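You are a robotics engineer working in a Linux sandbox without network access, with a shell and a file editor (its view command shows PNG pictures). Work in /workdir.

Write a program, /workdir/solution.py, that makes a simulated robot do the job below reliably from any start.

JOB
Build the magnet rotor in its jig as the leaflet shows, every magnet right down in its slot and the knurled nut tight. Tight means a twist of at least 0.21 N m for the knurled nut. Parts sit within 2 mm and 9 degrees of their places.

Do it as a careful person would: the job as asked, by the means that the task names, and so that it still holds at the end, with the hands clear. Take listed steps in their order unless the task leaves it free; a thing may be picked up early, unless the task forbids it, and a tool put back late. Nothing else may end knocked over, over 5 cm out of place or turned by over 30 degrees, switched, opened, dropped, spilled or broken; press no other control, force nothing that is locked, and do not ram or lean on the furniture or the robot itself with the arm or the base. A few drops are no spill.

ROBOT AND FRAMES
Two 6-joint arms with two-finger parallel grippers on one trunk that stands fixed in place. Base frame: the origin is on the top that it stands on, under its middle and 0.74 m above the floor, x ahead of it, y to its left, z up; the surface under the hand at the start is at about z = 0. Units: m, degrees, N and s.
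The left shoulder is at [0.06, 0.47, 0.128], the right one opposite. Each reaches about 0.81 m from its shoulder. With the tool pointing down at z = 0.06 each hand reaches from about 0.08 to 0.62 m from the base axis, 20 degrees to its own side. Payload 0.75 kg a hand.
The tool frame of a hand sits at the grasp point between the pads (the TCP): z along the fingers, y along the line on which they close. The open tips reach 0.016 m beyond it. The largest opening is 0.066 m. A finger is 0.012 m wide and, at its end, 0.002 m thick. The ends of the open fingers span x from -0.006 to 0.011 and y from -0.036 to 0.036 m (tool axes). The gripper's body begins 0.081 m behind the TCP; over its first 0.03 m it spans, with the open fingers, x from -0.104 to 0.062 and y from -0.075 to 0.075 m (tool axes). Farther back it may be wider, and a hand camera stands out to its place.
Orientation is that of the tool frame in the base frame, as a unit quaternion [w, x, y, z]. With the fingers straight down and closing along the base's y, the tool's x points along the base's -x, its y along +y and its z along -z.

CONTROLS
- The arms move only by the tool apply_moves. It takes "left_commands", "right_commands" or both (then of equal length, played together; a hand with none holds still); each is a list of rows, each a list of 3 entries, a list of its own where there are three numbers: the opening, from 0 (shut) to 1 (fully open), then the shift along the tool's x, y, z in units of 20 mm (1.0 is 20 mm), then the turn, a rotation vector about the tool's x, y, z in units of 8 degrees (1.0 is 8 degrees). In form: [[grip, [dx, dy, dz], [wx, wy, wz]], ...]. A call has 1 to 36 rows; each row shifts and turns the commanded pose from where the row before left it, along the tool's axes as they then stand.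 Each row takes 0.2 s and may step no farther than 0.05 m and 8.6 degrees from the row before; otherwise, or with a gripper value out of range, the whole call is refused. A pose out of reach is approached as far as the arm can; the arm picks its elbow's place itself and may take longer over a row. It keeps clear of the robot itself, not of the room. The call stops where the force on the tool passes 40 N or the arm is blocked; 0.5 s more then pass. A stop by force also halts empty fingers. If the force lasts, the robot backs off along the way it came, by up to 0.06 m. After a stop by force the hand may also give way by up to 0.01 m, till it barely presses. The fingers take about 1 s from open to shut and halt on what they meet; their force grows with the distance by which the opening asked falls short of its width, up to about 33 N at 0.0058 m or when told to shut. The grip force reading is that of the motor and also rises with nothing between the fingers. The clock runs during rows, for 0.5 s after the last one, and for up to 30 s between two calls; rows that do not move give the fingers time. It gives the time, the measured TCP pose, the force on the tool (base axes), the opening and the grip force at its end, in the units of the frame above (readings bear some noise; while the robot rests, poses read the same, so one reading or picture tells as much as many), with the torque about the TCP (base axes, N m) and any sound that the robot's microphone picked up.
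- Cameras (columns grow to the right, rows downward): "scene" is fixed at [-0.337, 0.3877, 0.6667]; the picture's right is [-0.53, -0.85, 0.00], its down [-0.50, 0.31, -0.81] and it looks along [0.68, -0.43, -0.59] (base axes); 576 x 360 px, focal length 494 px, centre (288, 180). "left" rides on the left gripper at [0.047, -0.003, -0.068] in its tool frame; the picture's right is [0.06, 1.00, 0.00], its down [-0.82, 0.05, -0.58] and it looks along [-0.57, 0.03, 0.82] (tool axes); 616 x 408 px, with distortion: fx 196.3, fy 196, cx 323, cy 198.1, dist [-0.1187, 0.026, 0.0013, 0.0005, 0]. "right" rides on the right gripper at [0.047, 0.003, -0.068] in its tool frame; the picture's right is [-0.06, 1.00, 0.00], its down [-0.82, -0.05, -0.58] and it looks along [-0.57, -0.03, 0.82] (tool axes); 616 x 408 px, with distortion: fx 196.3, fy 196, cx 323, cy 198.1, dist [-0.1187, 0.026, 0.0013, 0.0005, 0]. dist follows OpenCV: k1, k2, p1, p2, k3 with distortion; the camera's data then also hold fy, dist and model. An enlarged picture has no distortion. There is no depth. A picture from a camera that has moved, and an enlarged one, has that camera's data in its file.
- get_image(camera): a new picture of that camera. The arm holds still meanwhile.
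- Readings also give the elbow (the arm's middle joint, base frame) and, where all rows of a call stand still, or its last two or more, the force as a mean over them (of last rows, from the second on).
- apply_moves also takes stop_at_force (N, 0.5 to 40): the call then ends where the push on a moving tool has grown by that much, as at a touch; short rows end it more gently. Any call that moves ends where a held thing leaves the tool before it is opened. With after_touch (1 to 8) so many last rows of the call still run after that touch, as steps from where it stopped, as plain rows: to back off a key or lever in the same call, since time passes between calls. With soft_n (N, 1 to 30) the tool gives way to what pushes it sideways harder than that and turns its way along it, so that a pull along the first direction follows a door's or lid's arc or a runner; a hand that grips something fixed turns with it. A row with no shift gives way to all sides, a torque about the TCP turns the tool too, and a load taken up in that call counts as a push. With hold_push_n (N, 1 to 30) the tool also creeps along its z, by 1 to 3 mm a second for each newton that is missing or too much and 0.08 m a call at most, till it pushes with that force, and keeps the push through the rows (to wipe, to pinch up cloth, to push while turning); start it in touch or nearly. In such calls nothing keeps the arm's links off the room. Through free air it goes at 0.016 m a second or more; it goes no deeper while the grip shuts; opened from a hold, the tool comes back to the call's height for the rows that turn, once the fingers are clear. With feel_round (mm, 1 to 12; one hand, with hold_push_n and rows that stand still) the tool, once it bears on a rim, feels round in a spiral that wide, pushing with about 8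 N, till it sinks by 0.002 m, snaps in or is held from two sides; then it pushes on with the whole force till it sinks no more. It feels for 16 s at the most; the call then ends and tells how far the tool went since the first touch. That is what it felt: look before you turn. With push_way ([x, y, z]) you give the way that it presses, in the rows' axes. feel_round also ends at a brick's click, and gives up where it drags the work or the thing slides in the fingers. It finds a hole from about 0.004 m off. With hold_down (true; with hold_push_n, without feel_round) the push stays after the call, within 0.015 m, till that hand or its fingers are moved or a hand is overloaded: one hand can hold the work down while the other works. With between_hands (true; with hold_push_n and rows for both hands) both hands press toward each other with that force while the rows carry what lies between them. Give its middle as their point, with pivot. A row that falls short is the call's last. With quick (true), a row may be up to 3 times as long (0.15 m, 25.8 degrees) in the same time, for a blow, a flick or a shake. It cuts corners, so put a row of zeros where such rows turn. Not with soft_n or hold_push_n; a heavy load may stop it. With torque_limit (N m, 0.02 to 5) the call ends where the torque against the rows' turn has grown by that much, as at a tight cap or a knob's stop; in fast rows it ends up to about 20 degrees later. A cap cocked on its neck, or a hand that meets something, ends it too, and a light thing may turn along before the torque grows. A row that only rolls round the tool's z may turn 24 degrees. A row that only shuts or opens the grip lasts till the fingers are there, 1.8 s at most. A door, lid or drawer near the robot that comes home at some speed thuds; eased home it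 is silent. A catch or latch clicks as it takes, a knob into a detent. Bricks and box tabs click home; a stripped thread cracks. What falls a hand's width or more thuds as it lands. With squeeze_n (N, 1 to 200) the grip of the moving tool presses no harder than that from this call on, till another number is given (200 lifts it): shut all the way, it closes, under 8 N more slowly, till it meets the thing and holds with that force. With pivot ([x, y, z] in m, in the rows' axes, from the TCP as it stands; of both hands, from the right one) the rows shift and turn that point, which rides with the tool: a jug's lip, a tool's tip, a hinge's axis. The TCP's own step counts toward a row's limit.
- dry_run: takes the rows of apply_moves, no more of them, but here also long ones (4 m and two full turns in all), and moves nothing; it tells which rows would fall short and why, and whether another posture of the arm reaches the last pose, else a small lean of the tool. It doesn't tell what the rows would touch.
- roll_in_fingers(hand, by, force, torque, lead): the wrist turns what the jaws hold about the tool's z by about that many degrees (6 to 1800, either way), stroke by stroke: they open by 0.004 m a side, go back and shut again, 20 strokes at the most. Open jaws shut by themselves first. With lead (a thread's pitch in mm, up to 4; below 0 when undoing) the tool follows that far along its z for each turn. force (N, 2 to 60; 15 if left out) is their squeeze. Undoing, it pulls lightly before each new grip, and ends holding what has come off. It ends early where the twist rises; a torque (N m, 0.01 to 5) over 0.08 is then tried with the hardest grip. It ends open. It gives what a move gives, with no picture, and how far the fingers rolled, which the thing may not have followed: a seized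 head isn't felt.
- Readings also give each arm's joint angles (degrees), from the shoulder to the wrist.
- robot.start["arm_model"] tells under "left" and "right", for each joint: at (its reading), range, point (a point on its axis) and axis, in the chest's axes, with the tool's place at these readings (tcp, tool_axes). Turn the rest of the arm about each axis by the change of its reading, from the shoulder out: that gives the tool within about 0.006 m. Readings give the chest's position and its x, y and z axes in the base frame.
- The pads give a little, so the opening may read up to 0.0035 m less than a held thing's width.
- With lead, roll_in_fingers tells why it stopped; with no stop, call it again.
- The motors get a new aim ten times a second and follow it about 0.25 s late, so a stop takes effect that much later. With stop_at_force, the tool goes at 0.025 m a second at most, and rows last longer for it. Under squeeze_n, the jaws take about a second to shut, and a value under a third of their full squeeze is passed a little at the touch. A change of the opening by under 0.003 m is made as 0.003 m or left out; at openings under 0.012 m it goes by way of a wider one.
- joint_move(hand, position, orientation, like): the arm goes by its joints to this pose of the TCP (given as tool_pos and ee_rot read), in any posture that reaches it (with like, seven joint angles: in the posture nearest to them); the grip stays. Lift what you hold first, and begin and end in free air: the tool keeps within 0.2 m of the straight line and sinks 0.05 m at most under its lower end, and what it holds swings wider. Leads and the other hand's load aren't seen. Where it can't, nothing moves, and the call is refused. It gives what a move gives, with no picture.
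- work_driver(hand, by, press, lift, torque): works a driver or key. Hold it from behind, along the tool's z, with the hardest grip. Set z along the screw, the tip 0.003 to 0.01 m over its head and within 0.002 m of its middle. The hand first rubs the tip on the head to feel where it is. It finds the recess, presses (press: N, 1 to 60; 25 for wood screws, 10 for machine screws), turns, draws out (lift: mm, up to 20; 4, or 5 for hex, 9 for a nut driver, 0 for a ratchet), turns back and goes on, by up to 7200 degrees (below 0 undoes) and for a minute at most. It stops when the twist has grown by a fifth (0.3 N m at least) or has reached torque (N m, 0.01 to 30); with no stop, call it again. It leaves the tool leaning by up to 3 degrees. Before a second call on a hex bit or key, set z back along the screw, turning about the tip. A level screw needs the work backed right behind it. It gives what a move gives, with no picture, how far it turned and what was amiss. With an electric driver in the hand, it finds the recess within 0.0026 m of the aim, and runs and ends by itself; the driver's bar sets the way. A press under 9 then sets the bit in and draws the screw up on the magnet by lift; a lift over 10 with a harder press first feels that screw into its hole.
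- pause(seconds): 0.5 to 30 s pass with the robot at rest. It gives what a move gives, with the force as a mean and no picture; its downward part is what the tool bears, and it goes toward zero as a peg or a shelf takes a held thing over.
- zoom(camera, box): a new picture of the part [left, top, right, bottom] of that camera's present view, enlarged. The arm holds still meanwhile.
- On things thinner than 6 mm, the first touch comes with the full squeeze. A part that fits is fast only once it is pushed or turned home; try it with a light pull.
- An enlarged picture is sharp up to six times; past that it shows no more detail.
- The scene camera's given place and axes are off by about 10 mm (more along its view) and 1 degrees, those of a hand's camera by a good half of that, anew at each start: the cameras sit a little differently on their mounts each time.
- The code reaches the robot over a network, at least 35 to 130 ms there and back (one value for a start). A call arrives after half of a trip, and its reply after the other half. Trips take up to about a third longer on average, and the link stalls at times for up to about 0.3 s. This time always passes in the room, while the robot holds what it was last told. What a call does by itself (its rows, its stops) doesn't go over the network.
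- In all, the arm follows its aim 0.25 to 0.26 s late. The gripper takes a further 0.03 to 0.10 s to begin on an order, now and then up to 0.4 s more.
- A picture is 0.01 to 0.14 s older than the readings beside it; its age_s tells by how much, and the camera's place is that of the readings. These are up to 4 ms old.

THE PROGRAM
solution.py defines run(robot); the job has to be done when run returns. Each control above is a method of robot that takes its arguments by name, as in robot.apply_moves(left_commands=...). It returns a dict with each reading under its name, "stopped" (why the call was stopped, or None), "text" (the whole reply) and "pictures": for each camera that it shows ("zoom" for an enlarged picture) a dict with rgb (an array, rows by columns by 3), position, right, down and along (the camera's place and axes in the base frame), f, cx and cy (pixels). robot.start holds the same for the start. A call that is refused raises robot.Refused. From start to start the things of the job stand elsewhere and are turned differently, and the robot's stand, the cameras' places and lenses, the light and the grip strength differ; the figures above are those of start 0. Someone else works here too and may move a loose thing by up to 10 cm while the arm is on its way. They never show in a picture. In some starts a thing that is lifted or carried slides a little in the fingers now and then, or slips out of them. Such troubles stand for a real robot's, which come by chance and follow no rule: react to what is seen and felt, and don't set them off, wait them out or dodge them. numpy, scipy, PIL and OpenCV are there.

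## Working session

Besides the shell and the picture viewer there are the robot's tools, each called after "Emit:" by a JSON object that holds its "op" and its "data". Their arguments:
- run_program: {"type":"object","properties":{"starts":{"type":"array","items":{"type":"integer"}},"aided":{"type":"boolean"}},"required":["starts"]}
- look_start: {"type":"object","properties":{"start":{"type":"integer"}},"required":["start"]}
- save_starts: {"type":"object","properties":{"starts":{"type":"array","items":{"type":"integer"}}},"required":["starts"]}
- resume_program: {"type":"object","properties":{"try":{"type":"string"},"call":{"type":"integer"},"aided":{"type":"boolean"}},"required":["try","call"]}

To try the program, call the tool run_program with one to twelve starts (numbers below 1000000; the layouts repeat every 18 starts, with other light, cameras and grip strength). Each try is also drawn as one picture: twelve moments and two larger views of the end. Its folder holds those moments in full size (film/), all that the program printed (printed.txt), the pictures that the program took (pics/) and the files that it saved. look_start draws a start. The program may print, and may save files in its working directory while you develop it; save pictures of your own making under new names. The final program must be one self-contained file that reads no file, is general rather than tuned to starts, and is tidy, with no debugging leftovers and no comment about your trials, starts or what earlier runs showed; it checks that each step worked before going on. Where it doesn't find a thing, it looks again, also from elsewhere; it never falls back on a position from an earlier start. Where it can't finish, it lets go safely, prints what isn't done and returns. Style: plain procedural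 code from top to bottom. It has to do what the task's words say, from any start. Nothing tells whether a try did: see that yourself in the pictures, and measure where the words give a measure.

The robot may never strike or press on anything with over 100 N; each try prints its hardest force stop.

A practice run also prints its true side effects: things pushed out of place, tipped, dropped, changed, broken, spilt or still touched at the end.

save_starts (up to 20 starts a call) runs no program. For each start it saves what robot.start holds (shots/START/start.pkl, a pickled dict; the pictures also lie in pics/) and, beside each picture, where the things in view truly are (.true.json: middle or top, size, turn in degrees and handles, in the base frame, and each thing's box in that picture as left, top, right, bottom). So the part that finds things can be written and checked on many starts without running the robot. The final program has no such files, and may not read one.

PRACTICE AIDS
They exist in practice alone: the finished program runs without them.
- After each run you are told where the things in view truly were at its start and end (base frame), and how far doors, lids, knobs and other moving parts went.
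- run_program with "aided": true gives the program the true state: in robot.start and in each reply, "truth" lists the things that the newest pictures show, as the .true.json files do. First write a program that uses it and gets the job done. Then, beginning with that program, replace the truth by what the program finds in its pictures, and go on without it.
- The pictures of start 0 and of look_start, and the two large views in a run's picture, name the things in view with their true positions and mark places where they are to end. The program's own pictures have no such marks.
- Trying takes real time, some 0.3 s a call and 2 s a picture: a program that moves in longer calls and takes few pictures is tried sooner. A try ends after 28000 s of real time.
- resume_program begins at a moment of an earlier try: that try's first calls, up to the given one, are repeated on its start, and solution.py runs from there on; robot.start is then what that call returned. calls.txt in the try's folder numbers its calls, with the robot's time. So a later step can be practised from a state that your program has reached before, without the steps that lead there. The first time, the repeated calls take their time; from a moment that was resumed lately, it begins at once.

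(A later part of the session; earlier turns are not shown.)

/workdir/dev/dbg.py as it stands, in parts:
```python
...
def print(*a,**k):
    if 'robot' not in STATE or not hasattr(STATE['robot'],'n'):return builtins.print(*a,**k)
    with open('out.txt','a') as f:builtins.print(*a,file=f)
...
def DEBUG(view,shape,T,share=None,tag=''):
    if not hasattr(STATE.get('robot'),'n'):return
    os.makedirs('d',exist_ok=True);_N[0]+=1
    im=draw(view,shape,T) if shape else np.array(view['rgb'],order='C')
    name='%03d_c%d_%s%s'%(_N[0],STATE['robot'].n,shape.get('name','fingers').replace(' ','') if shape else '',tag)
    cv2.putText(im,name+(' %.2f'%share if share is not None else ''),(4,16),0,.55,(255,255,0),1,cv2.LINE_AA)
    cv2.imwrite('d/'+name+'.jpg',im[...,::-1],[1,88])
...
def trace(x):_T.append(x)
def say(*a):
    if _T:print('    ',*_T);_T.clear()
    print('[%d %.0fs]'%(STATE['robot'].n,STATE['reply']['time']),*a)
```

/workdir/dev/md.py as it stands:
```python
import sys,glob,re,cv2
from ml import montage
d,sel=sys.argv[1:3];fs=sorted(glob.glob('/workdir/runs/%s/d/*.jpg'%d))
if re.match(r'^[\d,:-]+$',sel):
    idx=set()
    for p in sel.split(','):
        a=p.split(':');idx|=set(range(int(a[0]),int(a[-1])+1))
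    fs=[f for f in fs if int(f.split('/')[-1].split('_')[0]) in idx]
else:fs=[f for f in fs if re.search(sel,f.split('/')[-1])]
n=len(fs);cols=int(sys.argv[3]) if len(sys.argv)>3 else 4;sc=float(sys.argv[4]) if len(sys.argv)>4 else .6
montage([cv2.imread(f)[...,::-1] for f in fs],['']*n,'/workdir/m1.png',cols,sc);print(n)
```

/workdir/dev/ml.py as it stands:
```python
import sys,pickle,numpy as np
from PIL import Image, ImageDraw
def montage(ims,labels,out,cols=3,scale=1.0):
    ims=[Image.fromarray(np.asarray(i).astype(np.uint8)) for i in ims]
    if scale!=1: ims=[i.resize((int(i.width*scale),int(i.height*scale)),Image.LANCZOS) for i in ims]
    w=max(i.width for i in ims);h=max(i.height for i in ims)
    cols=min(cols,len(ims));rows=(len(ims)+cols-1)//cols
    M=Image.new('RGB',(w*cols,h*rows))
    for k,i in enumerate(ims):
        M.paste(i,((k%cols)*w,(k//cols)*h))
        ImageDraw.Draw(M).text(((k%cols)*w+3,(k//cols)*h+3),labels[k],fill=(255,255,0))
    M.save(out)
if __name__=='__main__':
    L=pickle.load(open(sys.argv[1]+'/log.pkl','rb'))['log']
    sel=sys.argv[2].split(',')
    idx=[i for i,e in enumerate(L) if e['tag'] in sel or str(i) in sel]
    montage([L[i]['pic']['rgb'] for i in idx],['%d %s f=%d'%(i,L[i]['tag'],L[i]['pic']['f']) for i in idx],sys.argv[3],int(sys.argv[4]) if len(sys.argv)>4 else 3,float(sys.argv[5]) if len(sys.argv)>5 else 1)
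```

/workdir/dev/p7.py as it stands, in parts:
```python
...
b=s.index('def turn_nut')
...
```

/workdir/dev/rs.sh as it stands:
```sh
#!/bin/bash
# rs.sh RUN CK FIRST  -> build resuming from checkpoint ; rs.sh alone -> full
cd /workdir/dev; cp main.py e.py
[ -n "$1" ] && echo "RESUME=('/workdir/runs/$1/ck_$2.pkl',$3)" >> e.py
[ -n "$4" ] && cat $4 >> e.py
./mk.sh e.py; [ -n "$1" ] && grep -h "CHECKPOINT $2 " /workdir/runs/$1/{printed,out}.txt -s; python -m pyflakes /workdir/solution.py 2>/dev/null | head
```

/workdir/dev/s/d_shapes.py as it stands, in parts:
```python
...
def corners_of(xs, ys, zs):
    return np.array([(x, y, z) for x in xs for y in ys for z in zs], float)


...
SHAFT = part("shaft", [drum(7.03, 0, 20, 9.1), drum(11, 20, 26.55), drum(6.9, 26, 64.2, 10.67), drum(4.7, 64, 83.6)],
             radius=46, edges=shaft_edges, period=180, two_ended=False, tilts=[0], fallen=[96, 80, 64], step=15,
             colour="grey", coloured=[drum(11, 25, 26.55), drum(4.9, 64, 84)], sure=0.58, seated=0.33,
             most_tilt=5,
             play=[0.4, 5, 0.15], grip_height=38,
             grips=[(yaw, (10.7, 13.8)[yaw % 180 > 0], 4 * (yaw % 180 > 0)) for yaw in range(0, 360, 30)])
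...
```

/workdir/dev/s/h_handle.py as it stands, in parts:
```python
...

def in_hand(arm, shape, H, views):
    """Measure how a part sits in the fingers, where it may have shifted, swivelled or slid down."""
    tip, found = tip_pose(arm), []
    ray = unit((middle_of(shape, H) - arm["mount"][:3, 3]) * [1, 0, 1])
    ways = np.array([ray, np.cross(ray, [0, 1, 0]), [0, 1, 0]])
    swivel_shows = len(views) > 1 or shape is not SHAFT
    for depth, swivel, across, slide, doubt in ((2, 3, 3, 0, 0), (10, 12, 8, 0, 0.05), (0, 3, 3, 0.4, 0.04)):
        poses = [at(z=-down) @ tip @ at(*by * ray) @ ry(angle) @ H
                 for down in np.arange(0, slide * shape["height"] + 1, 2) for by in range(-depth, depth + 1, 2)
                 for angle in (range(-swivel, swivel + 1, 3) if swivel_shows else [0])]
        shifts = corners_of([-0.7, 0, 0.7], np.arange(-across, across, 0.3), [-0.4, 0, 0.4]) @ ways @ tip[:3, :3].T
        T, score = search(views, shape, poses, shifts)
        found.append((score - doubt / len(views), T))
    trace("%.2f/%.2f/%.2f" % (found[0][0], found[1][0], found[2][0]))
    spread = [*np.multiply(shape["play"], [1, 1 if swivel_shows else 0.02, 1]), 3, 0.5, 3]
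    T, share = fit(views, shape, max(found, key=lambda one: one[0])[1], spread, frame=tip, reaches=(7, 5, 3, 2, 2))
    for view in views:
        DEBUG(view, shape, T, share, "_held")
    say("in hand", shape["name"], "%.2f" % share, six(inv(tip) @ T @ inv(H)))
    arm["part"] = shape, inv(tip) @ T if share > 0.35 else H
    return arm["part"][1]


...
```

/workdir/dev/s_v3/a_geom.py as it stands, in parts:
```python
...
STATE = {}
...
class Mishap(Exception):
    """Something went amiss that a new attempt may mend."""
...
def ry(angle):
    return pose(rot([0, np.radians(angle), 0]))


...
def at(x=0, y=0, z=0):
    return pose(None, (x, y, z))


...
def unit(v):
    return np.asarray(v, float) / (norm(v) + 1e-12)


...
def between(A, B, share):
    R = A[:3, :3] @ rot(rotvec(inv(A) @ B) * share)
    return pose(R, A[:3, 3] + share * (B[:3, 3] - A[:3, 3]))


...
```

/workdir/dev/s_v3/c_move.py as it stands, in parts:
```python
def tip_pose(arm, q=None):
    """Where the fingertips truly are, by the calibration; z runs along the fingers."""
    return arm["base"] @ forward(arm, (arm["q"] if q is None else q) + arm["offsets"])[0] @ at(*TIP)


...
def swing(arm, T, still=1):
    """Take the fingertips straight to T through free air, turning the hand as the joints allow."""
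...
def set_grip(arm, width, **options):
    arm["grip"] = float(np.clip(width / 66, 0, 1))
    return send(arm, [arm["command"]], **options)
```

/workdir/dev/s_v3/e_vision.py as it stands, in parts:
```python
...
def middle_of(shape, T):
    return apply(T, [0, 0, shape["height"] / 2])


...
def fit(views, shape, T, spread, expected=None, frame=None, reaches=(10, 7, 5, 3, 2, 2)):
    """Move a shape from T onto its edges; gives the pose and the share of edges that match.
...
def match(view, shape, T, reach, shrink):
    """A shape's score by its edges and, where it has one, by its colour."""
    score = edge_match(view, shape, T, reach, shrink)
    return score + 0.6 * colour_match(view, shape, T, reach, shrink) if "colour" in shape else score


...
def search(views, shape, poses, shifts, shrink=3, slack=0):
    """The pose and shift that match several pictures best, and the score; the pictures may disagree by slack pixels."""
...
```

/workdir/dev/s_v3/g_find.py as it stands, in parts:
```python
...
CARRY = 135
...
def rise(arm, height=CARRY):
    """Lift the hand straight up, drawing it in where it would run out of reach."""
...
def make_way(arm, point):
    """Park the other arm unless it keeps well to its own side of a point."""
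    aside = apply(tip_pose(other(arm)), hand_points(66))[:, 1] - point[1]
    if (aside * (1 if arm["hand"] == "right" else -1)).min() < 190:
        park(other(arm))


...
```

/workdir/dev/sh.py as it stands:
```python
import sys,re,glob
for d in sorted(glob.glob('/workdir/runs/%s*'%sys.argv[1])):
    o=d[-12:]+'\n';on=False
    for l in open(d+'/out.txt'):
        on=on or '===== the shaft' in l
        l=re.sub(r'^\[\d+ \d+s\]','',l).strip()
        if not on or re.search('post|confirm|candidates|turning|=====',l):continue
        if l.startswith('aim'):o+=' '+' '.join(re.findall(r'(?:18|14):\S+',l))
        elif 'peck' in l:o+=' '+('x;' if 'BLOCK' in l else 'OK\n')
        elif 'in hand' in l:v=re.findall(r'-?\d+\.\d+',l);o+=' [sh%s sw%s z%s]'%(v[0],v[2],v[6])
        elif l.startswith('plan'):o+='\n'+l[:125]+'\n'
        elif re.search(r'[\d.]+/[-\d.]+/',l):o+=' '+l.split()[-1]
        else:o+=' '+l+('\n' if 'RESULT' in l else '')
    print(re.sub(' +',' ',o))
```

```bash
cd /workdir/dev
python - <<'E'
s=open('s/h_handle.py').read()
a=s.index('def in_hand');b=s.index('    for view in views:\n        DEBUG(view, shape, T, share, "_held")')
s=s[:a]+'''def in_hand(arm, shape, H, views):
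    """Measure how a part sits in the fingers, where it may have shifted, slid down or swivelled."""
    tip, found = tip_pose(arm), []
    ray = unit((middle_of(shape, H) - arm["mount"][:3, 3]) * [1, 0, 1])
    ways = np.array([ray, np.cross(ray, [0, 1, 0]), [0, 1, 0]])
    swivel_shows = len(views) > 1 or shape is not SHAFT
    spread = [*np.multiply(shape["play"], [1, 1 if swivel_shows else 0.02, 1]), 3, 0.5, 3]
    cases = [(2, 3, 3, 0, 0), (0, 3, 3, 0.4, 0.06), (10, 12, 8, 0, 0.08)][:2 + swivel_shows]
    for depth, swivel, across, slide, doubt in cases:
        poses = [at(z=-down) @ tip @ at(*by * ray) @ ry(angle) @ H
                 for down in np.arange(0, slide * shape["height"] + 1, 2) for by in range(-depth, depth + 1, 2)
                 for angle in (range(-swivel, swivel + 1, 3) if swivel_shows else [0])]
        shifts = corners_of([-0.7, 0, 0.7], np.arange(-across, across, 0.3), [-0.4, 0, 0.4]) @ ways @ tip[:3, :3].T
        T, score = search(views, shape, poses, shifts)
        T, share = fit(views, shape, T, spread, frame=tip, reaches=(7, 5, 3, 2, 2))
        found.append((score + 0.3 * share - doubt / len(views), T, share))
    trace("/".join("%.2f" % one[0] for one in found))
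    _, T, share = max(found, key=lambda one: one[0])
'''+s[b:]
open('s/h_handle.py','w').write(s)
E
cat > x9.py <<'E'
import random
_fetch=fetch;_count={}
def fetch(shape,T,hands,goals):
    arm,H,goal=_fetch(shape,T,hands,goals)
    k=_count[shape['name']]=_count.get(shape['name'],0)+1
    if k in DROPS.get(shape['name'],()):
        make_way(arm,goal[:3,3]);rise(arm)
        u=random.Random(str(STATE['reply'])).choice([0,0,.3,.55])
        here=tip_pose(arm);to=at(z=CARRY-(goal@inv(H))[2,3])@goal@inv(H)
        if u:swing(arm,between(here,to,u),still=0)
        say('DROP',shape['name'],u,tip_pose(arm)[:3,3])
        arm['held']=0;set_grip(arm,arm['width']+6);set_grip(arm,0)
        arm['held']=arm['load']=0;STATE['last seen']=at(*tip_pose(arm)[:2,3])
        raise Mishap('the part left the fingers (test)')
    return arm,H,goal
E
(cat x9.py; echo "DROPS={'shaft':[1],'plate':[1],'core':[1]};STEPS=STEPS[:4]") > x10.py; ./rs.sh "" "" "" x10.py
```

```text
(no output)
```

Emit:
{"op": "run_program", "data": {"starts": [270,273,275,279,282,285]}}

```text
start 270: the program ran to its end; ended at 785 s after 398 calls; force stops 0; side effects: none; picture: runs/058_start270/film.png
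truly, at the start (base frame, m): rotor shaft middle [0.216, -0.079, 0.042], turned -101.0 degrees; brass end plate middle [0.35, 0.309, 0.018], turned -90.0 degrees; brass end plate middle [0.35, 0.221, 0.018], turned -90.0 degrees; slotted rotor core middle [0.436, 0.269, 0.015], turned -115.0 degrees; wide magnet middle [0.343, -0.109, 0.019], turned -90.0 degrees; wide magnet middle [0.343, -0.153, 0.019], turned -90.0 degrees; wide magnet middle [0.343, -0.197, 0.019], turned -90.0 degrees; wide magnet middle [0.343, -0.241, 0.019], turned -90.0 degrees; narrow magnet middle [0.283, -0.109, 0.019], turned -90.0 degrees; narrow magnet middle [0.283, -0.153, 0.019], turned -90.0 degrees; narrow magnet middle [0.283, -0.197, 0.019], turned -90.0 degrees; narrow magnet middle [0.283, -0.241, 0.019], turned -90.0 degrees; knurled nut middle [0.266, 0.314, 0.008], turned 48.0 degrees; leaflet middle [0.552, -0.047, 0.133], turned -74.0 degrees
truly, at the end (base frame, m): rotor shaft middle [0.285, 0.05, 0.05], turned 91.0 degrees; brass end plate middle [0.35, 0.309, 0.018], turned -90.0 degrees; brass end plate middle [0.285, 0.05, 0.038], turned 135.0 degrees; slotted rotor core middle [0.285, 0.05, 0.055], turned 90.0 degrees; wide magnet middle [0.343, -0.109, 0.019], turned -90.0 degrees; wide magnet middle [0.343, -0.153, 0.019], turned -90.0 degrees; wide magnet middle [0.343, -0.197, 0.019], turned -90.0 degrees; wide magnet middle [0.343, -0.241, 0.019], turned -90.0 degrees; narrow magnet middle [0.283, -0.109, 0.019], turned -90.0 degrees; narrow magnet middle [0.283, -0.153, 0.019], turned -90.0 degrees; narrow magnet middle [0.283, -0.197, 0.019], turned -90.0 degrees; narrow magnet middle [0.283, -0.241, 0.019], turned -90.0 degrees; knurled nut middle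 [0.266, 0.314, 0.008], turned 48.0 degrees
CHECKPOINT s3 call 393 t 776.8
[398 784s] ALL DONE

start 273: the program ran to its end; ended at 1380 s after 647 calls; force stops 0; side effects: none; picture: runs/058_start273/film.png
truly, at the start (base frame, m): rotor shaft middle [0.422, 0.081, 0.042], turned 126.0 degrees; brass end plate middle [0.35, 0.359, 0.018], turned -90.0 degrees; brass end plate middle [0.35, 0.271, 0.018], turned -90.0 degrees; slotted rotor core middle [0.069, 0.273, 0.015], turned 5.0 degrees; wide magnet middle [0.343, -0.059, 0.019], turned -90.0 degrees; wide magnet middle [0.343, -0.103, 0.019], turned -90.0 degrees; wide magnet middle [0.343, -0.147, 0.019], turned -90.0 degrees; wide magnet middle [0.343, -0.191, 0.019], turned -90.0 degrees; narrow magnet middle [0.283, -0.059, 0.019], turned -90.0 degrees; narrow magnet middle [0.283, -0.103, 0.019], turned -90.0 degrees; narrow magnet middle [0.283, -0.147, 0.019], turned -90.0 degrees; narrow magnet middle [0.283, -0.191, 0.019], turned -90.0 degrees; knurled nut middle [0.228, 0.188, 0.008], turned -145.0 degrees; leaflet middle [0.607, 0.118, 0.133], turned -92.0 degrees
truly, at the end (base frame, m): rotor shaft middle [0.285, 0.1, 0.05], turned 90.0 degrees; brass end plate middle [0.35, 0.359, 0.018], turned -90.0 degrees; brass end plate middle [0.285, 0.1, 0.038], turned -92.0 degrees; slotted rotor core middle [0.285, 0.1, 0.055], turned -93.0 degrees; wide magnet middle [0.343, -0.059, 0.019], turned -90.0 degrees; wide magnet middle [0.343, -0.103, 0.019], turned -90.0 degrees; wide magnet middle [0.343, -0.147, 0.019], turned -90.0 degrees; wide magnet middle [0.343, -0.191, 0.019], turned -90.0 degrees; narrow magnet middle [0.283, -0.059, 0.019], turned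 -90.0 degrees; narrow magnet middle [0.283, -0.103, 0.019], turned -90.0 degrees; narrow magnet middle [0.283, -0.147, 0.019], turned -90.0 degrees; narrow magnet middle [0.283, -0.191, 0.019], turned -90.0 degrees; knurled nut middle [0.228, 0.188, 0.008], turned -145.0 degrees
CHECKPOINT s3 call 641 t 1368.1
[647 1380s] ALL DONE

start 275: the program ran to its end; ended at 3648 s after 1712 calls; force stops 4, the hardest at 64 N; side effects: none; picture: runs/058_start275/film.png
truly, at the start (base frame, m): rotor shaft middle [0.321, 0.47, 0.042], turned 71.0 degrees; brass end plate middle [0.35, 0.309, 0.018], turned -90.0 degrees; brass end plate middle [0.35, 0.221, 0.018], turned -90.0 degrees; slotted rotor core middle [0.058, 0.252, 0.015], turned 37.0 degrees; wide magnet middle [0.343, -0.109, 0.019], turned -90.0 degrees; wide magnet middle [0.343, -0.153, 0.019], turned -90.0 degrees; wide magnet middle [0.343, -0.197, 0.019], turned -90.0 degrees; wide magnet middle [0.343, -0.241, 0.019], turned -90.0 degrees; narrow magnet middle [0.283, -0.109, 0.019], turned -90.0 degrees; narrow magnet middle [0.283, -0.153, 0.019], turned -90.0 degrees; narrow magnet middle [0.283, -0.197, 0.019], turned -90.0 degrees; narrow magnet middle [0.283, -0.241, 0.019], turned -90.0 degrees; knurled nut middle [0.17, 0.118, 0.008], turned -35.0 degrees; leaflet middle [0.555, 0.022, 0.133], turned -91.0 degrees
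truly, at the end (base frame, m): rotor shaft middle [0.285, 0.05, 0.05], turned 90.0 degrees; brass end plate middle [0.431, 0.217, 0.002], turned -118.0 degrees; brass end plate middle [0.285, 0.05, 0.038], turned -93.0 degrees; slotted rotor core middle [0.182, 0.396, 0.029], turned -37.0 degrees; wide magnet middle [0.343, -0.109, 0.019], turned -90.0 degrees; wide magnet middle [0.343, -0.153, 0.019], turned -90.0 degrees; wide magnet middle [0.343, -0.197, 0.019], turned -90.0 degrees; wide magnet middle [0.343, -0.241, 0.019], turned -90.0 degrees; narrow magnet middle [0.283, -0.109, 0.019], turned -90.0 degrees; narrow magnet middle [0.283, -0.153, 0.019], turned -90.0 degrees; narrow magnet middle [0.283, -0.197, 0.019], turned -90.0 degrees; narrow magnet middle [0.283, -0.241, 0.019], turned -90.0 degrees; knurled nut middle [0.17, 0.118, 0.008], turned -35.0 degrees
[1706 3622s] turning place 20.013407112414864 [ -0.00  -0.00 -150.00 150.00 280.00   0.00]
While setting down: the hand didn't get to the bare spot

start 279: the program ran to its end; ended at 937 s after 463 calls; force stops 0; side effects: none; picture: runs/058_start279/film.png
truly, at the start (base frame, m): rotor shaft middle [0.126, -0.036, 0.042], turned 27.0 degrees; brass end plate middle [0.35, 0.309, 0.018], turned -90.0 degrees; brass end plate middle [0.35, 0.221, 0.018], turned -90.0 degrees; slotted rotor core middle [0.266, 0.421, 0.015], turned 22.0 degrees; wide magnet middle [0.343, -0.109, 0.019], turned -90.0 degrees; wide magnet middle [0.343, -0.153, 0.019], turned -90.0 degrees; wide magnet middle [0.343, -0.197, 0.019], turned -90.0 degrees; wide magnet middle [0.343, -0.241, 0.019], turned -90.0 degrees; narrow magnet middle [0.283, -0.109, 0.019], turned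 -90.0 degrees; narrow magnet middle [0.283, -0.153, 0.019], turned -90.0 degrees; narrow magnet middle [0.283, -0.197, 0.019], turned -90.0 degrees; narrow magnet middle [0.283, -0.241, 0.019], turned -90.0 degrees; knurled nut middle [0.213, 0.133, 0.008], turned -127.0 degrees; leaflet middle [0.507, 0.138, 0.133], turned -89.0 degrees
truly, at the end (base frame, m): rotor shaft middle [0.285, 0.05, 0.05], turned 90.0 degrees; brass end plate middle [0.285, 0.05, 0.038], turned -95.0 degrees; brass end plate middle [0.3, 0.346, 0.006], turned -178.0 degrees; slotted rotor core middle [0.285, 0.05, 0.055], turned 90.0 degrees; wide magnet middle [0.343, -0.109, 0.019], turned -90.0 degrees; wide magnet middle [0.343, -0.153, 0.019], turned -90.0 degrees; wide magnet middle [0.343, -0.197, 0.019], turned -90.0 degrees; wide magnet middle [0.343, -0.241, 0.019], turned -90.0 degrees; narrow magnet middle [0.283, -0.109, 0.019], turned -90.0 degrees; narrow magnet middle [0.283, -0.153, 0.019], turned -90.0 degrees; narrow magnet middle [0.283, -0.197, 0.019], turned -90.0 degrees; narrow magnet middle [0.283, -0.241, 0.019], turned -90.0 degrees; knurled nut middle [0.214, 0.137, 0.008], turned -140.0 degrees; leaflet middle [0.507, 0.138, 0.133], turned -89.0 degrees
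CHECKPOINT s3 call 458 t 926.9
[463 937s] ALL DONE

start 282: the program ran to its end; ended at 3411 s after 1532 calls; force stops 0; side effects: none; picture: runs/058_start282/film.png
truly, at the start (base frame, m): rotor shaft middle [0.143, 0.366, 0.042], turned 66.0 degrees; brass end plate middle [0.3, 0.309, 0.018], turned -90.0 degrees; brass end plate middle [0.3, 0.221, 0.018], turned -90.0 degrees; slotted rotor core middle [0.36, 0.009, 0.015], turned 51.0 degrees; wide magnet middle [0.293, -0.109, 0.019], turned -90.0 degrees; wide magnet middle [0.293, -0.153, 0.019], turned -90.0 degrees; wide magnet middle [0.293, -0.197, 0.019], turned -90.0 degrees; wide magnet middle [0.293, -0.241, 0.019], turned -90.0 degrees; narrow magnet middle [0.233, -0.109, 0.019], turned -90.0 degrees; narrow magnet middle [0.233, -0.153, 0.019], turned -90.0 degrees; narrow magnet middle [0.233, -0.197, 0.019], turned -90.0 degrees; narrow magnet middle [0.233, -0.241, 0.019], turned -90.0 degrees; knurled nut middle [0.174, 0.109, 0.008], turned 18.0 degrees; leaflet middle [0.541, 0.079, 0.133], turned -86.0 degrees
truly, at the end (base frame, m): rotor shaft middle [0.235, 0.05, 0.05], turned -90.0 degrees; brass end plate middle [0.3, 0.309, 0.018], turned -90.0 degrees; brass end plate middle [0.235, 0.05, 0.038], turned 14.0 degrees; slotted rotor core middle [0.39, 0.02, 0.029], turned -40.0 degrees; wide magnet middle [0.293, -0.109, 0.019], turned -90.0 degrees; wide magnet middle [0.293, -0.153, 0.019], turned -90.0 degrees; wide magnet middle [0.293, -0.197, 0.019], turned -90.0 degrees; wide magnet middle [0.293, -0.241, 0.019], turned -90.0 degrees; narrow magnet middle [0.233, -0.109, 0.019], turned -90.0 degrees; narrow magnet middle [0.233,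 -0.153, 0.019], turned -90.0 degrees; narrow magnet middle [0.233, -0.197, 0.019], turned -90.0 degrees; narrow magnet middle [0.233, -0.241, 0.019], turned -90.0 degrees; knurled nut middle [0.174, 0.109, 0.008], turned 18.0 degrees
    raise Unfinished("the " + shape["name"] + " isn't in its place")
<run_path>.Unfinished: the core isn't in its place

start 285: the program ran to its end; ended at 586 s after 299 calls; force stops 0; side effects: none; picture: runs/058_start285/film.png
truly, at the start (base frame, m): brass end plate middle [0.25, 0.359, 0.018], turned -90.0 degrees; brass end plate middle [0.25, 0.271, 0.018], turned -90.0 degrees; slotted rotor core middle [0.205, 0.483, 0.015], turned 97.0 degrees; wide magnet middle [0.243, -0.059, 0.019], turned -90.0 degrees; wide magnet middle [0.243, -0.103, 0.019], turned -90.0 degrees; wide magnet middle [0.243, -0.147, 0.019], turned -90.0 degrees; wide magnet middle [0.243, -0.191, 0.019], turned -90.0 degrees; narrow magnet middle [0.183, -0.191, 0.019], turned -90.0 degrees; leaflet middle [0.472, 0.18, 0.133], turned -94.0 degrees
truly, at the end (base frame, m): rotor shaft middle [0.202, 0.266, 0.009], turned -15.0 degrees; brass end plate middle [0.25, 0.359, 0.018], turned -90.0 degrees; brass end plate middle [0.255, 0.292, 0.016], turned -61.0 degrees; slotted rotor core middle [0.205, 0.483, 0.015], turned 97.0 degrees; wide magnet middle [0.243, -0.059, 0.019], turned -90.0 degrees; wide magnet middle [0.243, -0.103, 0.019], turned -90.0 degrees; wide magnet middle [0.243, -0.147, 0.019], turned -90.0 degrees; wide magnet middle [0.243, -0.191, 0.019], turned -90.0 degrees; narrow magnet middle [0.183, -0.191, 0.019], turned -90.0 degrees; knurled nut middle [0.063, 0.151, 0.008], turned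 106.0 degrees; leaflet middle [0.472, 0.18, 0.133], turned -94.0 degrees
    raise Unfinished("the " + shape["name"] + " isn't in its place")
<run_path>.Unfinished: the shaft isn't in its place
```

```bash
cd /workdir/runs; cat > ../dev/dg.py <<'E'
import sys,re,glob
# dg.py RUN [from-call to-call]  digest
d=glob.glob('/workdir/runs/%s*'%sys.argv[1])[0];a,b=(int(sys.argv[2]),int(sys.argv[3])) if len(sys.argv)>2 else (0,1e9);n=0;o=''
for l in open(d+'/out.txt'):
    m=re.match(r'^\[(\d+) \d+s\]',l);n=int(m[1]) if m else n
    l=re.sub(' +',' ',re.sub(r'^\[\d+ \d+s\]','',l).strip());l=re.sub(r'(\d)\.\d\d\b(?=[ \]])',lambda m:m[0],l)
    if not a<=n<=b or re.search('post|turning place|CHECKP|calibrated|^socket|^aim|^z |^at6|^[-\d./]+$|^3:|felt',l):continue
    l=re.sub(r'\[([-\d. ]+)\]',lambda m:'['+' '.join('%.0f'%float(x) for x in re.findall(r'-?\d+\.\d+',m[1]))+']',l)
    if l.startswith('on jig'):l='jig '+l.split()[-9] if 0 else 'onjig '+re.search(r'score (\S+)',l)[1]
    if l.startswith('in hand'):l='held '+l.split(None,3)[3]
    if l.startswith('candidates'):l=' '.join(l.split()[:8])
    o+=('\n%d '%n if re.match('plan|=====|DROP|candid',l) else '; ')+l[:130]
print(o)
E
python ../dev/dg.py 058_start285; python ../dev/dg.py 058_start273;  python ../dev/dg.py 058_start270
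```

```text
0 ===== finding the jig cpu 0
97 ===== the shaft cpu 9
97 candidates shaft 0.84(51,71,39 t0) 0.51(494,387,45 t0) 0.45(250,272,38 t0); confirm shaft [52 72 43] tilt 0 score 0.86 share 0.74
101 plan shaft left False cost 6.4 w 13.8 [-10 29 38 51 71 35] [-47 0 174 212 190 35]; shut [-1 1 0] w 12.8; held 0.58 [0 -0 -0 1 0 0]; confirm shaft [210 192 42] tilt 0 score 0.82 share 0.69
130 plan shaft left True cost 0.5 w 10.7 [0 -0 75 210 192 35] [-0 -0 -90 184 100 43]; shut [0 1 0] w 9.9
143 DROP shaft 0 [208 194 134]; Trying again: the part left the fingers (test); onjig -0.01; confirm shaft [187 176 46] tilt 61 score 0.27 share 0.13
163 candidates shaft 0.50(201,266,11 t80) 0.47(202,265,13 t80) 0.47(399,85,33 t64); confirm shaft [201 266 8] tilt 96 score 0.79 share 0.85
167 plan shaft left False cost 33.9 w 10.7 [11 -12 -82 202 262 7] [-8 -0 180 206 190 8]; Trying again: the fingers didn't get round the shaft; onjig -0.02; confirm shaft [201 266 8] tilt 96 score 0.76 share 0.66
193 plan shaft left False cost 39.1 w 13.8 [7 17 94 201 261 7] [0 -0 180 214 190 8]; Trying again: the fingers didn't get round the shaft; onjig -0.00; confirm shaft [201 267 10] tilt 95 score 0.78 share 0.77
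220 plan shaft left False cost 39.0 w 13.8 [-23 -2 -82 201 262 7] [16 -0 179 205 190 8]; Trying again: the fingers didn't get round the shaft; onjig -0.00; confirm shaft [201 265 8] tilt 96 score 0.76 share 0.75
246 plan shaft left False cost 43.1 w 13.8 [-2 22 -87 201 262 7] [-31 0 177 207 190 8]; Trying again: the fingers didn't get round the shaft; onjig -0.00; confirm shaft [201 266 10] tilt 95 score 0.77 share 0.60
272 plan shaft left False cost 38.0 w 10.7 [-23 -1 94 202 262 7] [-16 -0 179 215 190 8]; Trying again: the fingers didn't get round the shaft; onjig -0.01; confirm shaft [201 266 9] tilt 96 score 0.82 share 0.64; Traceback (most recent call last):; File "solution.py", line 1787, in run; step(*arguments);checkpoint('s%d'%i); ~~~~^^^^^^^^^^^^; File "solution.py", line 1532, in stack; raise Unfinished("the " + shape["name"] + " isn't in its place"); <run_path>.Unfinished: the shaft isn't in its place; 

0 ===== finding the jig cpu 0
100 ===== the shaft cpu 10
100 candidates shaft 0.82(405,80,45 t0) 0.43(239,144,38 t0) 0.41(328,-147,38 t0); confirm shaft [407 79 40] tilt 0 score 0.88 share 0.76
104 plan shaft left True cost 1.9 w 10.7 [-12 -23 -52 408 78 35] [-20 -20 -88 270 98 43]; shut [1 1 -0] w 10.0
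118 DROP shaft 0 [407 77 132]; Trying again: the part left the fingers (test); onjig 0.05; confirm shaft [425 57 27] tilt 93 score 0.19 share 0.20
138 candidates shaft 0.50(513,18,42 t64) 0.47(455,23,10 t95) 0.46(458,24,13 t80); confirm shaft [513 17 59] tilt 0 score 0.47 share 0.22; confirm shaft [456 22 8] tilt 95 score 0.52 share 0.77
184 candidates shaft 0.55(209,189,40 t0) 0.44(492,295,30 t64) 0.42(448,25,28 t80); confirm shaft [213 184 34] tilt 0 score 0.41 share 0.22; confirm shaft [501 281 16] tilt 69 score 0.39 share 0.32; confirm shaft [456 25 14] tilt 76 score 0.46 share 0.46
232 candidates shaft 0.52(611,-88,43 t64) 0.51(238,117,9 t95) 0.50(617,-87,39 t64); confirm shaft [236 112 6] tilt 85 score 0.45 share 0.49; confirm shaft [236 87 6] tilt 87 score 0.56 share 0.53
279 candidates shaft 0.48(239,114,10 t95) 0.48(238,89,11 t80) 0.44(449,29,25 t64); confirm shaft [238 113 6] tilt 91 score 0.45 share 0.47; confirm shaft [237 90 7] tilt 85 score 0.55 share 0.41; confirm shaft [453 25 17] tilt 77 score 0.46 share 0.43; confirm shaft [272 52 4] tilt 90 score 0.45 share 0.42; confirm shaft [268 -133 32] tilt 73 score 0.29 share 0.27
301 plan shaft left False cost 16.4 w 13.8 [1 -23 -49 454 25 7] [-0 -25 -0 177 130 8]; shut [-1 -0 -0] w 10.1; held 0.57 [-0 -0 -0 1 -0 0]; confirm shaft [180 131 8] tilt 96 score 0.61 share 0.62
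329 plan shaft left False cost 34.7 w 13.8 [7 1 0 176 131 7] [0 -5 -0 176 130 8]; shut [0 -0 1] w 10.1; held 0.56 [-0 0 -0 0 0 -1]; confirm shaft [181 128 8] tilt 96 score 0.62 share 0.56
356 plan shaft left False cost 30.8 w 10.7 [-1 -12 -178 177 128 7] [0 5 -0 184 130 8]; shut [0 -1 1] w 10.1; held 0.83 [0 0 -0 -1 -0 -1]; confirm shaft [180 129 9] tilt 96 score 0.58 share 0.69
390 candidates shaft 0.72(541,18,30 t64) 0.52(178,127,6 t95) 0.48(239,112,11 t80); confirm shaft [179 128 7] tilt 96 score 0.66 share 0.70
394 plan shaft left False cost 30.5 w 10.7 [6 -6 0 183 129 7] [0 -0 60 152 253 8]; shut [-0 -0 1] w 10.0; held 0.85 [0 -0 -0 -0 -0 -1]; confirm shaft [151 249 10] tilt 96 score 0.71 share 0.52
421 plan shaft left False cost 26.5 w 10.7 [19 -45 58 154 254 8] [-0 50 -0 178 130 36]; shut [0 -0 0] w 10.1; held 0.93 [-0 0 -0 0 0 -2]; confirm shaft [181 129 42] tilt 0 score 0.86 share 0.79
448 plan shaft left True cost 0.5 w 10.7 [0 0 -174 181 129 35] [-0 -0 -90 270 100 43]; shut [0 1 0] w 10.0; held 0.76 [0 -0 -0 1 0 -2]; peck ok; onjig 0.61
487 ===== the lower plate cpu 293
487 candidates plate 1.16(336,269,21 t0) 1.07(338,271,19 t0) 1.06(338,359,21 t0); confirm plate [336 270 18] tilt 0 score 1.29 share 0.76
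491 plan plate left True cost 4.3 w 58.0 [-0 -0 -90 336 270 15] [-0 -0 -90 270 100 34]; shut [-1 -1 0] w 57.3
506 DROP plate 0.55 [300 176 135]; Trying again: the part left the fingers (test); onjig 0.22; confirm plate [301 179 3] tilt 8 score 1.23 share 0.65
520 plan plate left True cost 3.3 w 58.0 [-11 -8 -84 301 178 3] [-4 -4 -90 270 99 35]; shut [-1 0 -1] w 56.9; held 0.96 [-1 -2 2 -0 0 -1]; peck ok; onjig 1.19
558 ===== the core cpu 306
558 candidates core 0.81(54,271,12 t0) 0.60(55,270,13 t0) 0.30(336,360,13 t0); confirm core [55 275 16] tilt 0 score 0.94 share 0.87
562 plan core left True cost 0.3 w 58.0 [6 9 -69 55 275 19] [14 2 -164 270 100 59]; shut [-1 1 -0] w 57.7
576 DROP core 0.3 [120 222 134]; Trying again: the part left the fingers (test); onjig 0.09; confirm core [131 199 30] tilt 90 score 0.74 share 0.89; confirm core [130 199 29] tilt 90 score 0.76 share 0.73
600 candidates core 0.70(129,197,30 t90) 0.63(128,200,27 t90) 0.62(131,201,25 t90); confirm core [130 200 30] tilt 90 score 0.78 share 0.86
604 plan core left True cost 4.9 w 58.0 [3 -55 -3 125 200 27] [-32 24 102 270 98 59]; shut [1 0 -0] w 57.7; held 0.99 [1 -0 -1 0 -0 -0]; [call 629 apply_moves stopped: stopped in row 10 (left hand): it sank and bears again, or is held from two sides; the commanded po; [call 630 apply_moves stopped: stopped in row 10 (left hand): it sank and bears again, or is held from two sides; the commanded po; [call 631 apply_moves stopped: stopped in row 10 (left hand): it sank and bears again, or is held from two sides; the commanded po; peck BLOCKED; [call 632 apply_moves stopped: stopped in row 14 (left hand): the held thing left the tool; the commanded pose is now the measured; Trying again: the part left the fingers; onjig 0.80; ALL DONE

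0 ===== finding the jig cpu 0
100 ===== the shaft cpu 9
100 candidates shaft 0.81(213,-82,45 t0) 0.41(260,314,39 t0) 0.39(518,-162,45 t0); confirm shaft [213 -80 41] tilt 0 score 0.83 share 0.85
105 plan shaft left True cost 1.0 w 10.7 [-13 -11 -99 213 -81 35] [-12 -12 -89 281 48 43]; shut [-1 1 -1] w 10.0
119 DROP shaft 0 [211 -81 128]; Trying again: the part left the fingers (test); onjig 0.08; confirm shaft [225 -100 32] tilt 93 score 0.17 share 0.18
140 candidates shaft 0.50(242,52,19 t64) 0.39(277,-5,11 t80) 0.39(263,-23,7 t95); confirm shaft [247 60 3] tilt 87 score 0.50 share 0.47; confirm shaft [263 -20 12] tilt 85 score 0.61 share 0.70; confirm shaft [262 -20 12] tilt 84 score 0.59 share 0.83
153 plan shaft left False cost 17.8 w 13.8 [19 -8 -129 260 -23 10] [-3 5 60 152 253 8]; shut [-0 -0 -0] w 12.8; held 0.85 [0 -0 -0 -1 -0 1]; confirm shaft [151 250 7] tilt 97 score 0.64 share 0.76
180 plan shaft left False cost 16.7 w 13.8 [23 -44 57 154 255 8] [-26 45 56 149 248 36]; shut [-0 -1 -1] w 12.6; held 0.90 [-0 0 -0 0 -0 -2]; confirm shaft [151 248 44] tilt 0 score 0.86 share 0.72
207 plan shaft left True cost 0.5 w 10.7 [0 0 -88 151 248 35] [-0 -0 -89 281 49 43]; shut [0 0 0] w 10.0; held 0.76 [-0 -0 -0 1 -0 -3]; peck ok; onjig 0.60
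242 ===== the lower plate cpu 80
242 candidates plate 1.14(345,220,15 t0) 1.09(344,307,21 t0) 1.08(345,307,21 t0); confirm plate [345 220 20] tilt 0 score 1.28 share 0.78
246 plan plate left True cost 5.9 w 58.0 [-0 -0 -90 345 220 15] [0 -0 151 281 49 34]; shut [-1 -0 -0] w 57.2
261 DROP plate 0.3 [326 170 132]; Trying again: the part left the fingers (test); onjig 0.17; confirm plate [327 172 6] tilt 7 score 1.13 share 0.58
275 plan plate left True cost 8.9 w 58.0 [10 -7 84 327 172 3] [-1 -5 -14 282 49 35]; shut [0 0 0] w 57.2; held 0.76 [1 -2 -1 -0 -0 0]; peck ok; onjig 1.19
319 ===== the core cpu 92
319 candidates core 0.72(431,269,18 t0) 0.30(345,221,12 t0) 0.28(271,75,16 t0); confirm core [431 268 16] tilt 0 score 0.96 share 0.94
323 plan core left True cost 0.1 w 58.0 [8 0 -175 432 268 19] [7 2 -149 281 49 59]; shut [0 -0 -0] w 57.6
336 DROP core 0 [432 267 135]; Trying again: the part left the fingers (test); onjig 0.14; confirm core [438 253 31] tilt 89 score 0.79 share 0.70; confirm core [439 254 31] tilt 89 score 0.79 share 0.74
354 plan core left True cost 18.4 w 58.0 [-45 -23 -92 440 259 27] [-35 35 85 281 47 59]; shut [0 0 -0] w 57.6; held 0.99 [-3 -1 3 0 0 -1]; peck ok; onjig 0.91; ALL DONE/workdir/runs/../dev/dg.py:7: SyntaxWarning: invalid escape sequence '\d'
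  if not a<=n<=b or re.search('post|turning place|CHECKP|calibrated|^socket|^aim|^z |^at6|^[-\d./]+$|^3:|felt',l):continue
/workdir/runs/../dev/dg.py:7: SyntaxWarning: invalid escape sequence '\d'
  if not a<=n<=b or re.search('post|turning place|CHECKP|calibrated|^socket|^aim|^z |^at6|^[-\d./]+$|^3:|felt',l):continue
/workdir/runs/../dev/dg.py:7: SyntaxWarning: invalid escape sequence '\d'
  if not a<=n<=b or re.search('post|turning place|CHECKP|calibrated|^socket|^aim|^z |^at6|^[-\d./]+$|^3:|felt',l):continue
```

```bash
cd /workdir/runs; sed -i "s/re.search('post|/re.search(r'post|/" ../dev/dg.py; python ../dev/dg.py 058_start282 100 | head -0 2>/dev/null; python ../dev/dg.py 058_start282 330 720 | cut -c1-420; echo; python ../dev/dg.py 058_start275 100 800 | cut -c1-380; echo;  python ../dev/dg.py 058_start279 100 800 | cut -c1-380
```

```text
; shut [-0 1 0] w 57.3
340 DROP plate 0 [296 219 135]; Trying again: the part left the fingers (test); onjig 0.29; confirm plate [305 210 9] tilt 11 score 0.33 share 0.23
360 candidates plate 1.09(237,234,16 t30) 1.05(300,306,12 t15) 1.02(297,306,23 t0); confirm plate [238 235 15] tilt 27 score 1.15 share 0.90
364 plan plate left True cost 5.1 w 58.0 [26 0 177 237 235 12] [8 8 -90 233 48 35]; shut [1 -1 -1] w 57.0; held 0.92 [-0 -0 -0 1 -0 -1]; peck ok; onjig 1.18
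402 ===== the core cpu 118
402 candidates core 0.61(356,6,13 t0) 0.59(357,5,13 t0) 0.52(357,7,18 t0); confirm core [356 5 15] tilt 0 score 0.95 share 0.94
406 plan core left True cost 2.2 w 58.0 [-11 -12 -83 356 4 19] [-6 -14 -45 233 47 59]; shut [0 -1 -1] w 57.8
419 DROP core 0 [356 5 130]; Trying again: the part left the fingers (test); onjig 0.11; confirm core [376 20 43] tilt 16 score 0.30 share 0.17
439 candidates core 0.52(386,17,31 t90) 0.49(386,17,27 t90) 0.45(238,89,36 t90); confirm core [388 15 27] tilt 90 score 0.60 share 0.81; confirm core [387 15 29] tilt 90 score 0.60 share 0.92
485 candidates core 0.58(76,-384,25 t90) 0.56(562,-125,40 t90) 0.55(503,270,31 t90); confirm core [52 -382 20] tilt 81 score 0.44 share 0.31
526 candidates core 0.56(547,281,48 t90) 0.52(550,686,25 t90) 0.51(199,283,25 t90); confirm core [205 283 25] tilt 90 score 0.17 share 0.16; confirm core [210 76 20] tilt 91 score 0.53 share 0.32
570 candidates core 0.67(384,22,48 t90) 0.57(220,90,25 t90) 0.57(222,89,27 t90); confirm core [388 15 28] tilt 90 score 0.68 share 0.90; confirm core [203 75 21] tilt 107 score 0.66 share 0.62; confirm core [203 54 23] tilt 74 score 0.68 share 0.34; confirm core [203 75 20] tilt 75 score 0.64 share 0.58; confirm core [202 52 23] tilt 74 score 0.68 share 0.31; confirm core [233 81 25] tilt 94 score 0.28 share 0.18; co
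599 plan core left True cost 19.1 w 58.0 [34 31 163 208 53 23] [-64 17 138 235 46 60]; Trying again: the core isn't where it was; onjig 0.13; confirm core [203 40 28] tilt 105 score 0.34 share 0.26
623 candidates core 0.60(232,89,28 t90) 0.57(233,90,25 t90) 0.53(232,89,27 t90); confirm core [218 91 31] tilt 95 score 0.30 share 0.15; confirm core [210 84 30] tilt 95 score 0.28 share 0.13
669 candidates core 0.58(77,-384,25 t90) 0.55(500,270,34 t90) 0.54(562,-125,40 t90); confirm core [54 -382 20] tilt 100 score 0.44 share 0.31
711 candidates core 0.59(547,281,48 t90) 0.52(550,684,25 t90) 0.49(226,92,25 t90); confirm core [208 76 23] tilt 84 score 0.55 share 0.52; confirm core [202 53 24] tilt 75 score 0.73 share 0.30


101 ===== the shaft cpu 9
101 candidates shaft 0.72(327,467,45 t0) 0.41(588,226,45 t0) 0.40(283,-114,43 t0); confirm shaft [327 466 42] tilt 0 score 0.86 share 0.81
105 plan shaft left True cost 1.0 w 10.7 [9 -13 70 328 467 35] [-12 -12 -90 285 46 43]; shut [-1 -1 -0] w 9.9
121 DROP shaft 0.55 [305 236 135]; Trying again: the part left the fingers (test); onjig 0.03; confirm shaft [308 261 26] tilt 66 score 0.29 share 0.43
141 candidates shaft 0.45(299,301,12 t95) 0.41(117,657,19 t64) 0.41(154,409,19 t64); confirm shaft [301 302 9] tilt 97 score 0.66 share 0.79
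145 plan shaft left False cost 33.8 w 13.8 [2 -23 -67 304 298 7] [5 -9 60 152 224 8]; shut [0 0 -2] w 12.8; held 0.81 [-0 0 -0 -0 -0 -2]; confirm shaft [148 218 8] tilt 96 score 0.73 share 0.63
172 plan shaft left False cost 8.4 w 10.7 [22 -43 58 151 223 8] [-26 45 56 149 218 36]; shut [0 0 1] w 12.6; held 0.73 [0 0 0 0 -0 -1]; confirm shaft [150 220 42] tilt 0 score 0.91 share 0.87
199 plan shaft left True cost 0.5 w 10.7 [0 -0 -45 150 220 35] [-0 -0 -91 285 47 43]; shut [0 2 1] w 9.9; held 0.77 [0 -0 0 1 -0 -2]; peck ok; onjig 0.64
234 ===== the lower plate cpu 75
234 candidates plate 1.19(353,304,18 t0) 1.19(353,305,16 t0) 1.16(352,215,16 t0); confirm plate [355 304 18] tilt 0 score 1.29 share 0.91
238 plan plate left True cost 4.2 w 58.0 [0 -0 90 355 304 15] [-0 -0 -91 285 47 34]; shut [-1 -0 -0] w 57.0
251 DROP plate 0 [356 304 136]; Trying again: the part left the fingers (test); onjig 0.19; confirm plate [348 305 1] tilt 0 score 0.37 share 0.20
272 candidates plate 1.17(352,215,17 t0) 1.16(434,212,3 t0) 1.14(434,210,2 t0); confirm plate [353 215 19] tilt 0 score 1.25 share 0.91
276 plan plate left True cost 4.2 w 58.0 [-0 -0 -90 353 215 15] [-0 -0 -91 285 47 34]; shut [0 -0 1] w 57.1; held 0.87 [-0 -1 0 0 0 -0]; peck ok; onjig 1.20
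317 ===== the core cpu 92
317 candidates core 0.77(58,251,12 t0) 0.74(61,252,16 t0) 0.62(53,252,12 t0); confirm core [61 252 15] tilt 0 score 0.98 share 0.97
321 plan core left True cost 0.6 w 58.0 [2 10 -23 61 252 19] [13 3 -150 286 47 59]; shut [-0 -0 -0] w 57.5
334 DROP core 0 [61 252 136]; Trying again: the part left the fingers (test); onjig 0.10; confirm core [59 251 29] tilt 91 score 1.01 share 0.74
348 plan core left True cost 14.9 w 58.0 [24 -41 39 56 248 27] [-69 0 166 287 47 59]; shut [1 1 2] w 57.5; held 0.82 [1 1 -0 0 0 -0]; peck BLOCKED; held 0.86 [-1 -4 0 -0 0 -1]; peck BLOCKED; held 0.87 [-0 -6 -0 -1 -0 -1]; peck BLOCKED; held 0.87 [1 -0 -0 1 -0 -0]; peck BLOCKED; held 0.86 [0 -6 -1 -1 -0 -1]; peck BLOCKED; held 0.86 [0 -3 0 -0 -0 -0]; peck BLOCKED; held 0.86 [0 -
528 candidates core 0.42(193,667,34 t12) 0.42(40,380,43 t90) 0.41(194,676,29 t12); confirm core [212 688 42] tilt 86 score 0.41 share 0.43; confirm core [59 387 25] tilt 86 score 0.32 share 0.37
605 candidates core 0.63(286,90,27 t90) 0.60(288,90,25 t90) 0.58(38,-376,25 t90); confirm core [267 85 27] tilt 86 score 0.48 share 0.46; confirm core [284 94 23] tilt 74 score 0.36 share 0.28; confirm core [48 -388 19] tilt 94 score 0.35 share 0.32
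653 candidates core 0.54(571,-192,49 t90) 0.54(571,-192,49 t90) 0.52(279,93,25 t90); confirm core [259 78 24] tilt 88 score 0.54 share 0.33; confirm core [260 77 21] tilt 91 score 0.53 share 0.32
698 candidates core 0.65(286,94,49 t90) 0.62(273,88,25 t90) 0.60(324,-269,25 t90); confirm core [268 88 29] tilt 94 score 0.29 share 0.16; confirm core [259 76 21] tilt 83 score 0.56 share 0.45; confirm core [256 54 23] tilt 78 score 0.73 share 0.58; confirm core [303 -255 35] tilt 105 score 0.27 share 0.17; confirm core [74 564 24] tilt 74 score 0.45 share 0.15


100 ===== the shaft cpu 10
100 candidates shaft 0.57(120,-36,45 t0) 0.44(273,404,39 t0) 0.39(280,429,45 t0); confirm shaft [120 -37 42] tilt 0 score 0.87 share 0.80
105 plan shaft left True cost 5.0 w 10.7 [-60 -14 -144 119 -38 36] [-35 -35 -85 279 47 44]; shut [-0 0 0] w 9.9
120 DROP shaft 0.55 [206 9 132]; Trying again: the part left the fingers (test); onjig 0.02; confirm shaft [225 33 40] tilt 48 score 0.26 share 0.19
140 candidates shaft 0.49(139,69,6 t95) 0.46(247,37,11 t80) 0.45(246,60,9 t95); confirm shaft [143 71 10] tilt 97 score 0.69 share 0.59
144 plan shaft left False cost 22.4 w 10.7 [1 -20 -91 144 66 7] [3 -5 60 212 344 8]; shut [2 -1 1] w 9.9; held 0.86 [-0 0 -0 1 0 1]; confirm shaft [212 337 9] tilt 96 score 0.73 share 0.56
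171 plan shaft left False cost 26.5 w 10.7 [24 -42 56 215 342 8] [52 30 -111 181 252 36]; shut [-0 0 0] w 9.9; held 0.90 [-1 0 -0 -0 0 -1]; confirm shaft [180 249 42] tilt 0 score 0.93 share 0.85
198 plan shaft left True cost 0.5 w 10.7 [0 0 -120 180 249 35] [-0 -0 -90 279 49 43]; shut [0 0 0] w 9.9; held 0.74 [-0 -1 -0 0 -0 -3]; peck ok; onjig 0.60
236 ===== the lower plate cpu 75
236 candidates plate 1.19(345,220,16 t0) 1.17(345,219,16 t0) 1.17(346,307,16 t0); confirm plate [346 220 18] tilt 0 score 1.27 share 0.91
240 plan plate left True cost 4.4 w 58.0 [-0 -0 90 346 220 15] [-0 -0 -75 279 49 34]; shut [-0 0 -1] w 57.4
253 DROP plate 0 [343 222 133]; Trying again: the part left the fingers (test); onjig 0.17; confirm plate [349 208 11] tilt 0 score 0.34 share 0.19
274 candidates plate 1.00(344,307,17 t0) 0.98(344,310,12 t0) 0.95(305,339,13 t30); confirm plate [345 308 19] tilt 1 score 1.10 share 0.78
278 plan plate left True cost 5.1 w 58.0 [-11 -13 -83 345 307 15] [-14 -11 -104 279 49 35]; shut [0 1 1] w 56.2; held 0.89 [-3 -5 20 1 0 -3]; peck ok; onjig 1.17
322 ===== the core cpu 92
322 candidates core 0.70(261,421,13 t0) 0.31(344,221,12 t0) 0.30(344,307,12 t0); confirm core [262 420 16] tilt 0 score 1.04 share 0.89
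326 plan core left True cost 0.2 w 58.0 [2 5 -53 262 420 19] [7 1 -165 280 49 59]; shut [0 -0 1] w 57.8
340 DROP core 0 [258 420 136]; Trying again: the part left the fingers (test); onjig 0.08; confirm core [272 444 29] tilt 98 score 0.54 share 0.29
360 candidates core 0.65(407,335,43 t90) 0.63(455,335,43 t90) 0.60(142,468,25 t90); confirm core [418 323 23] tilt 99 score 0.45 share 0.45; confirm core [477 334 25] tilt 92 score 0.47 share 0.50
407 candidates core 0.65(280,91,25 t90) 0.59(279,92,25 t90) 0.57(273,445,30 t90); confirm core [300 78 25] tilt 93 score 0.37 share 0.27; confirm core [301 78 24] tilt 93 score 0.32 share 0.28; confirm core [274 445 29] tilt 90 score 0.88 share 0.95
419 plan core left True cost 10.2 w 58.0 [29 -37 55 271 441 27] [52 22 -127 281 51 59]; shut [0 1 1] w 57.8; held 0.97 [1 -0 -0 0 -0 -0]; peck ok; onjig 0.99; ALL DONETraceback (most recent call last):
  File "/workdir/runs/../dev/dg.py", line 3, in <module>
    d=glob.glob('/workdir/runs/%s*'%sys.argv[1])[0];a,b=(int(sys.argv[2]),int(sys.argv[3])) if len(sys.argv)>2 else (0,1e9);n=0;o=''
                                                                              ~~~~~~~~^^^
IndexError: list index out of range
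```

```bash
cd /workdir/dev; python md.py 058_start285 "c(16[5-9]|17[0-9]|19[0-9]|20[0-2])_shaft" 4 0.6
```

```text
8
```

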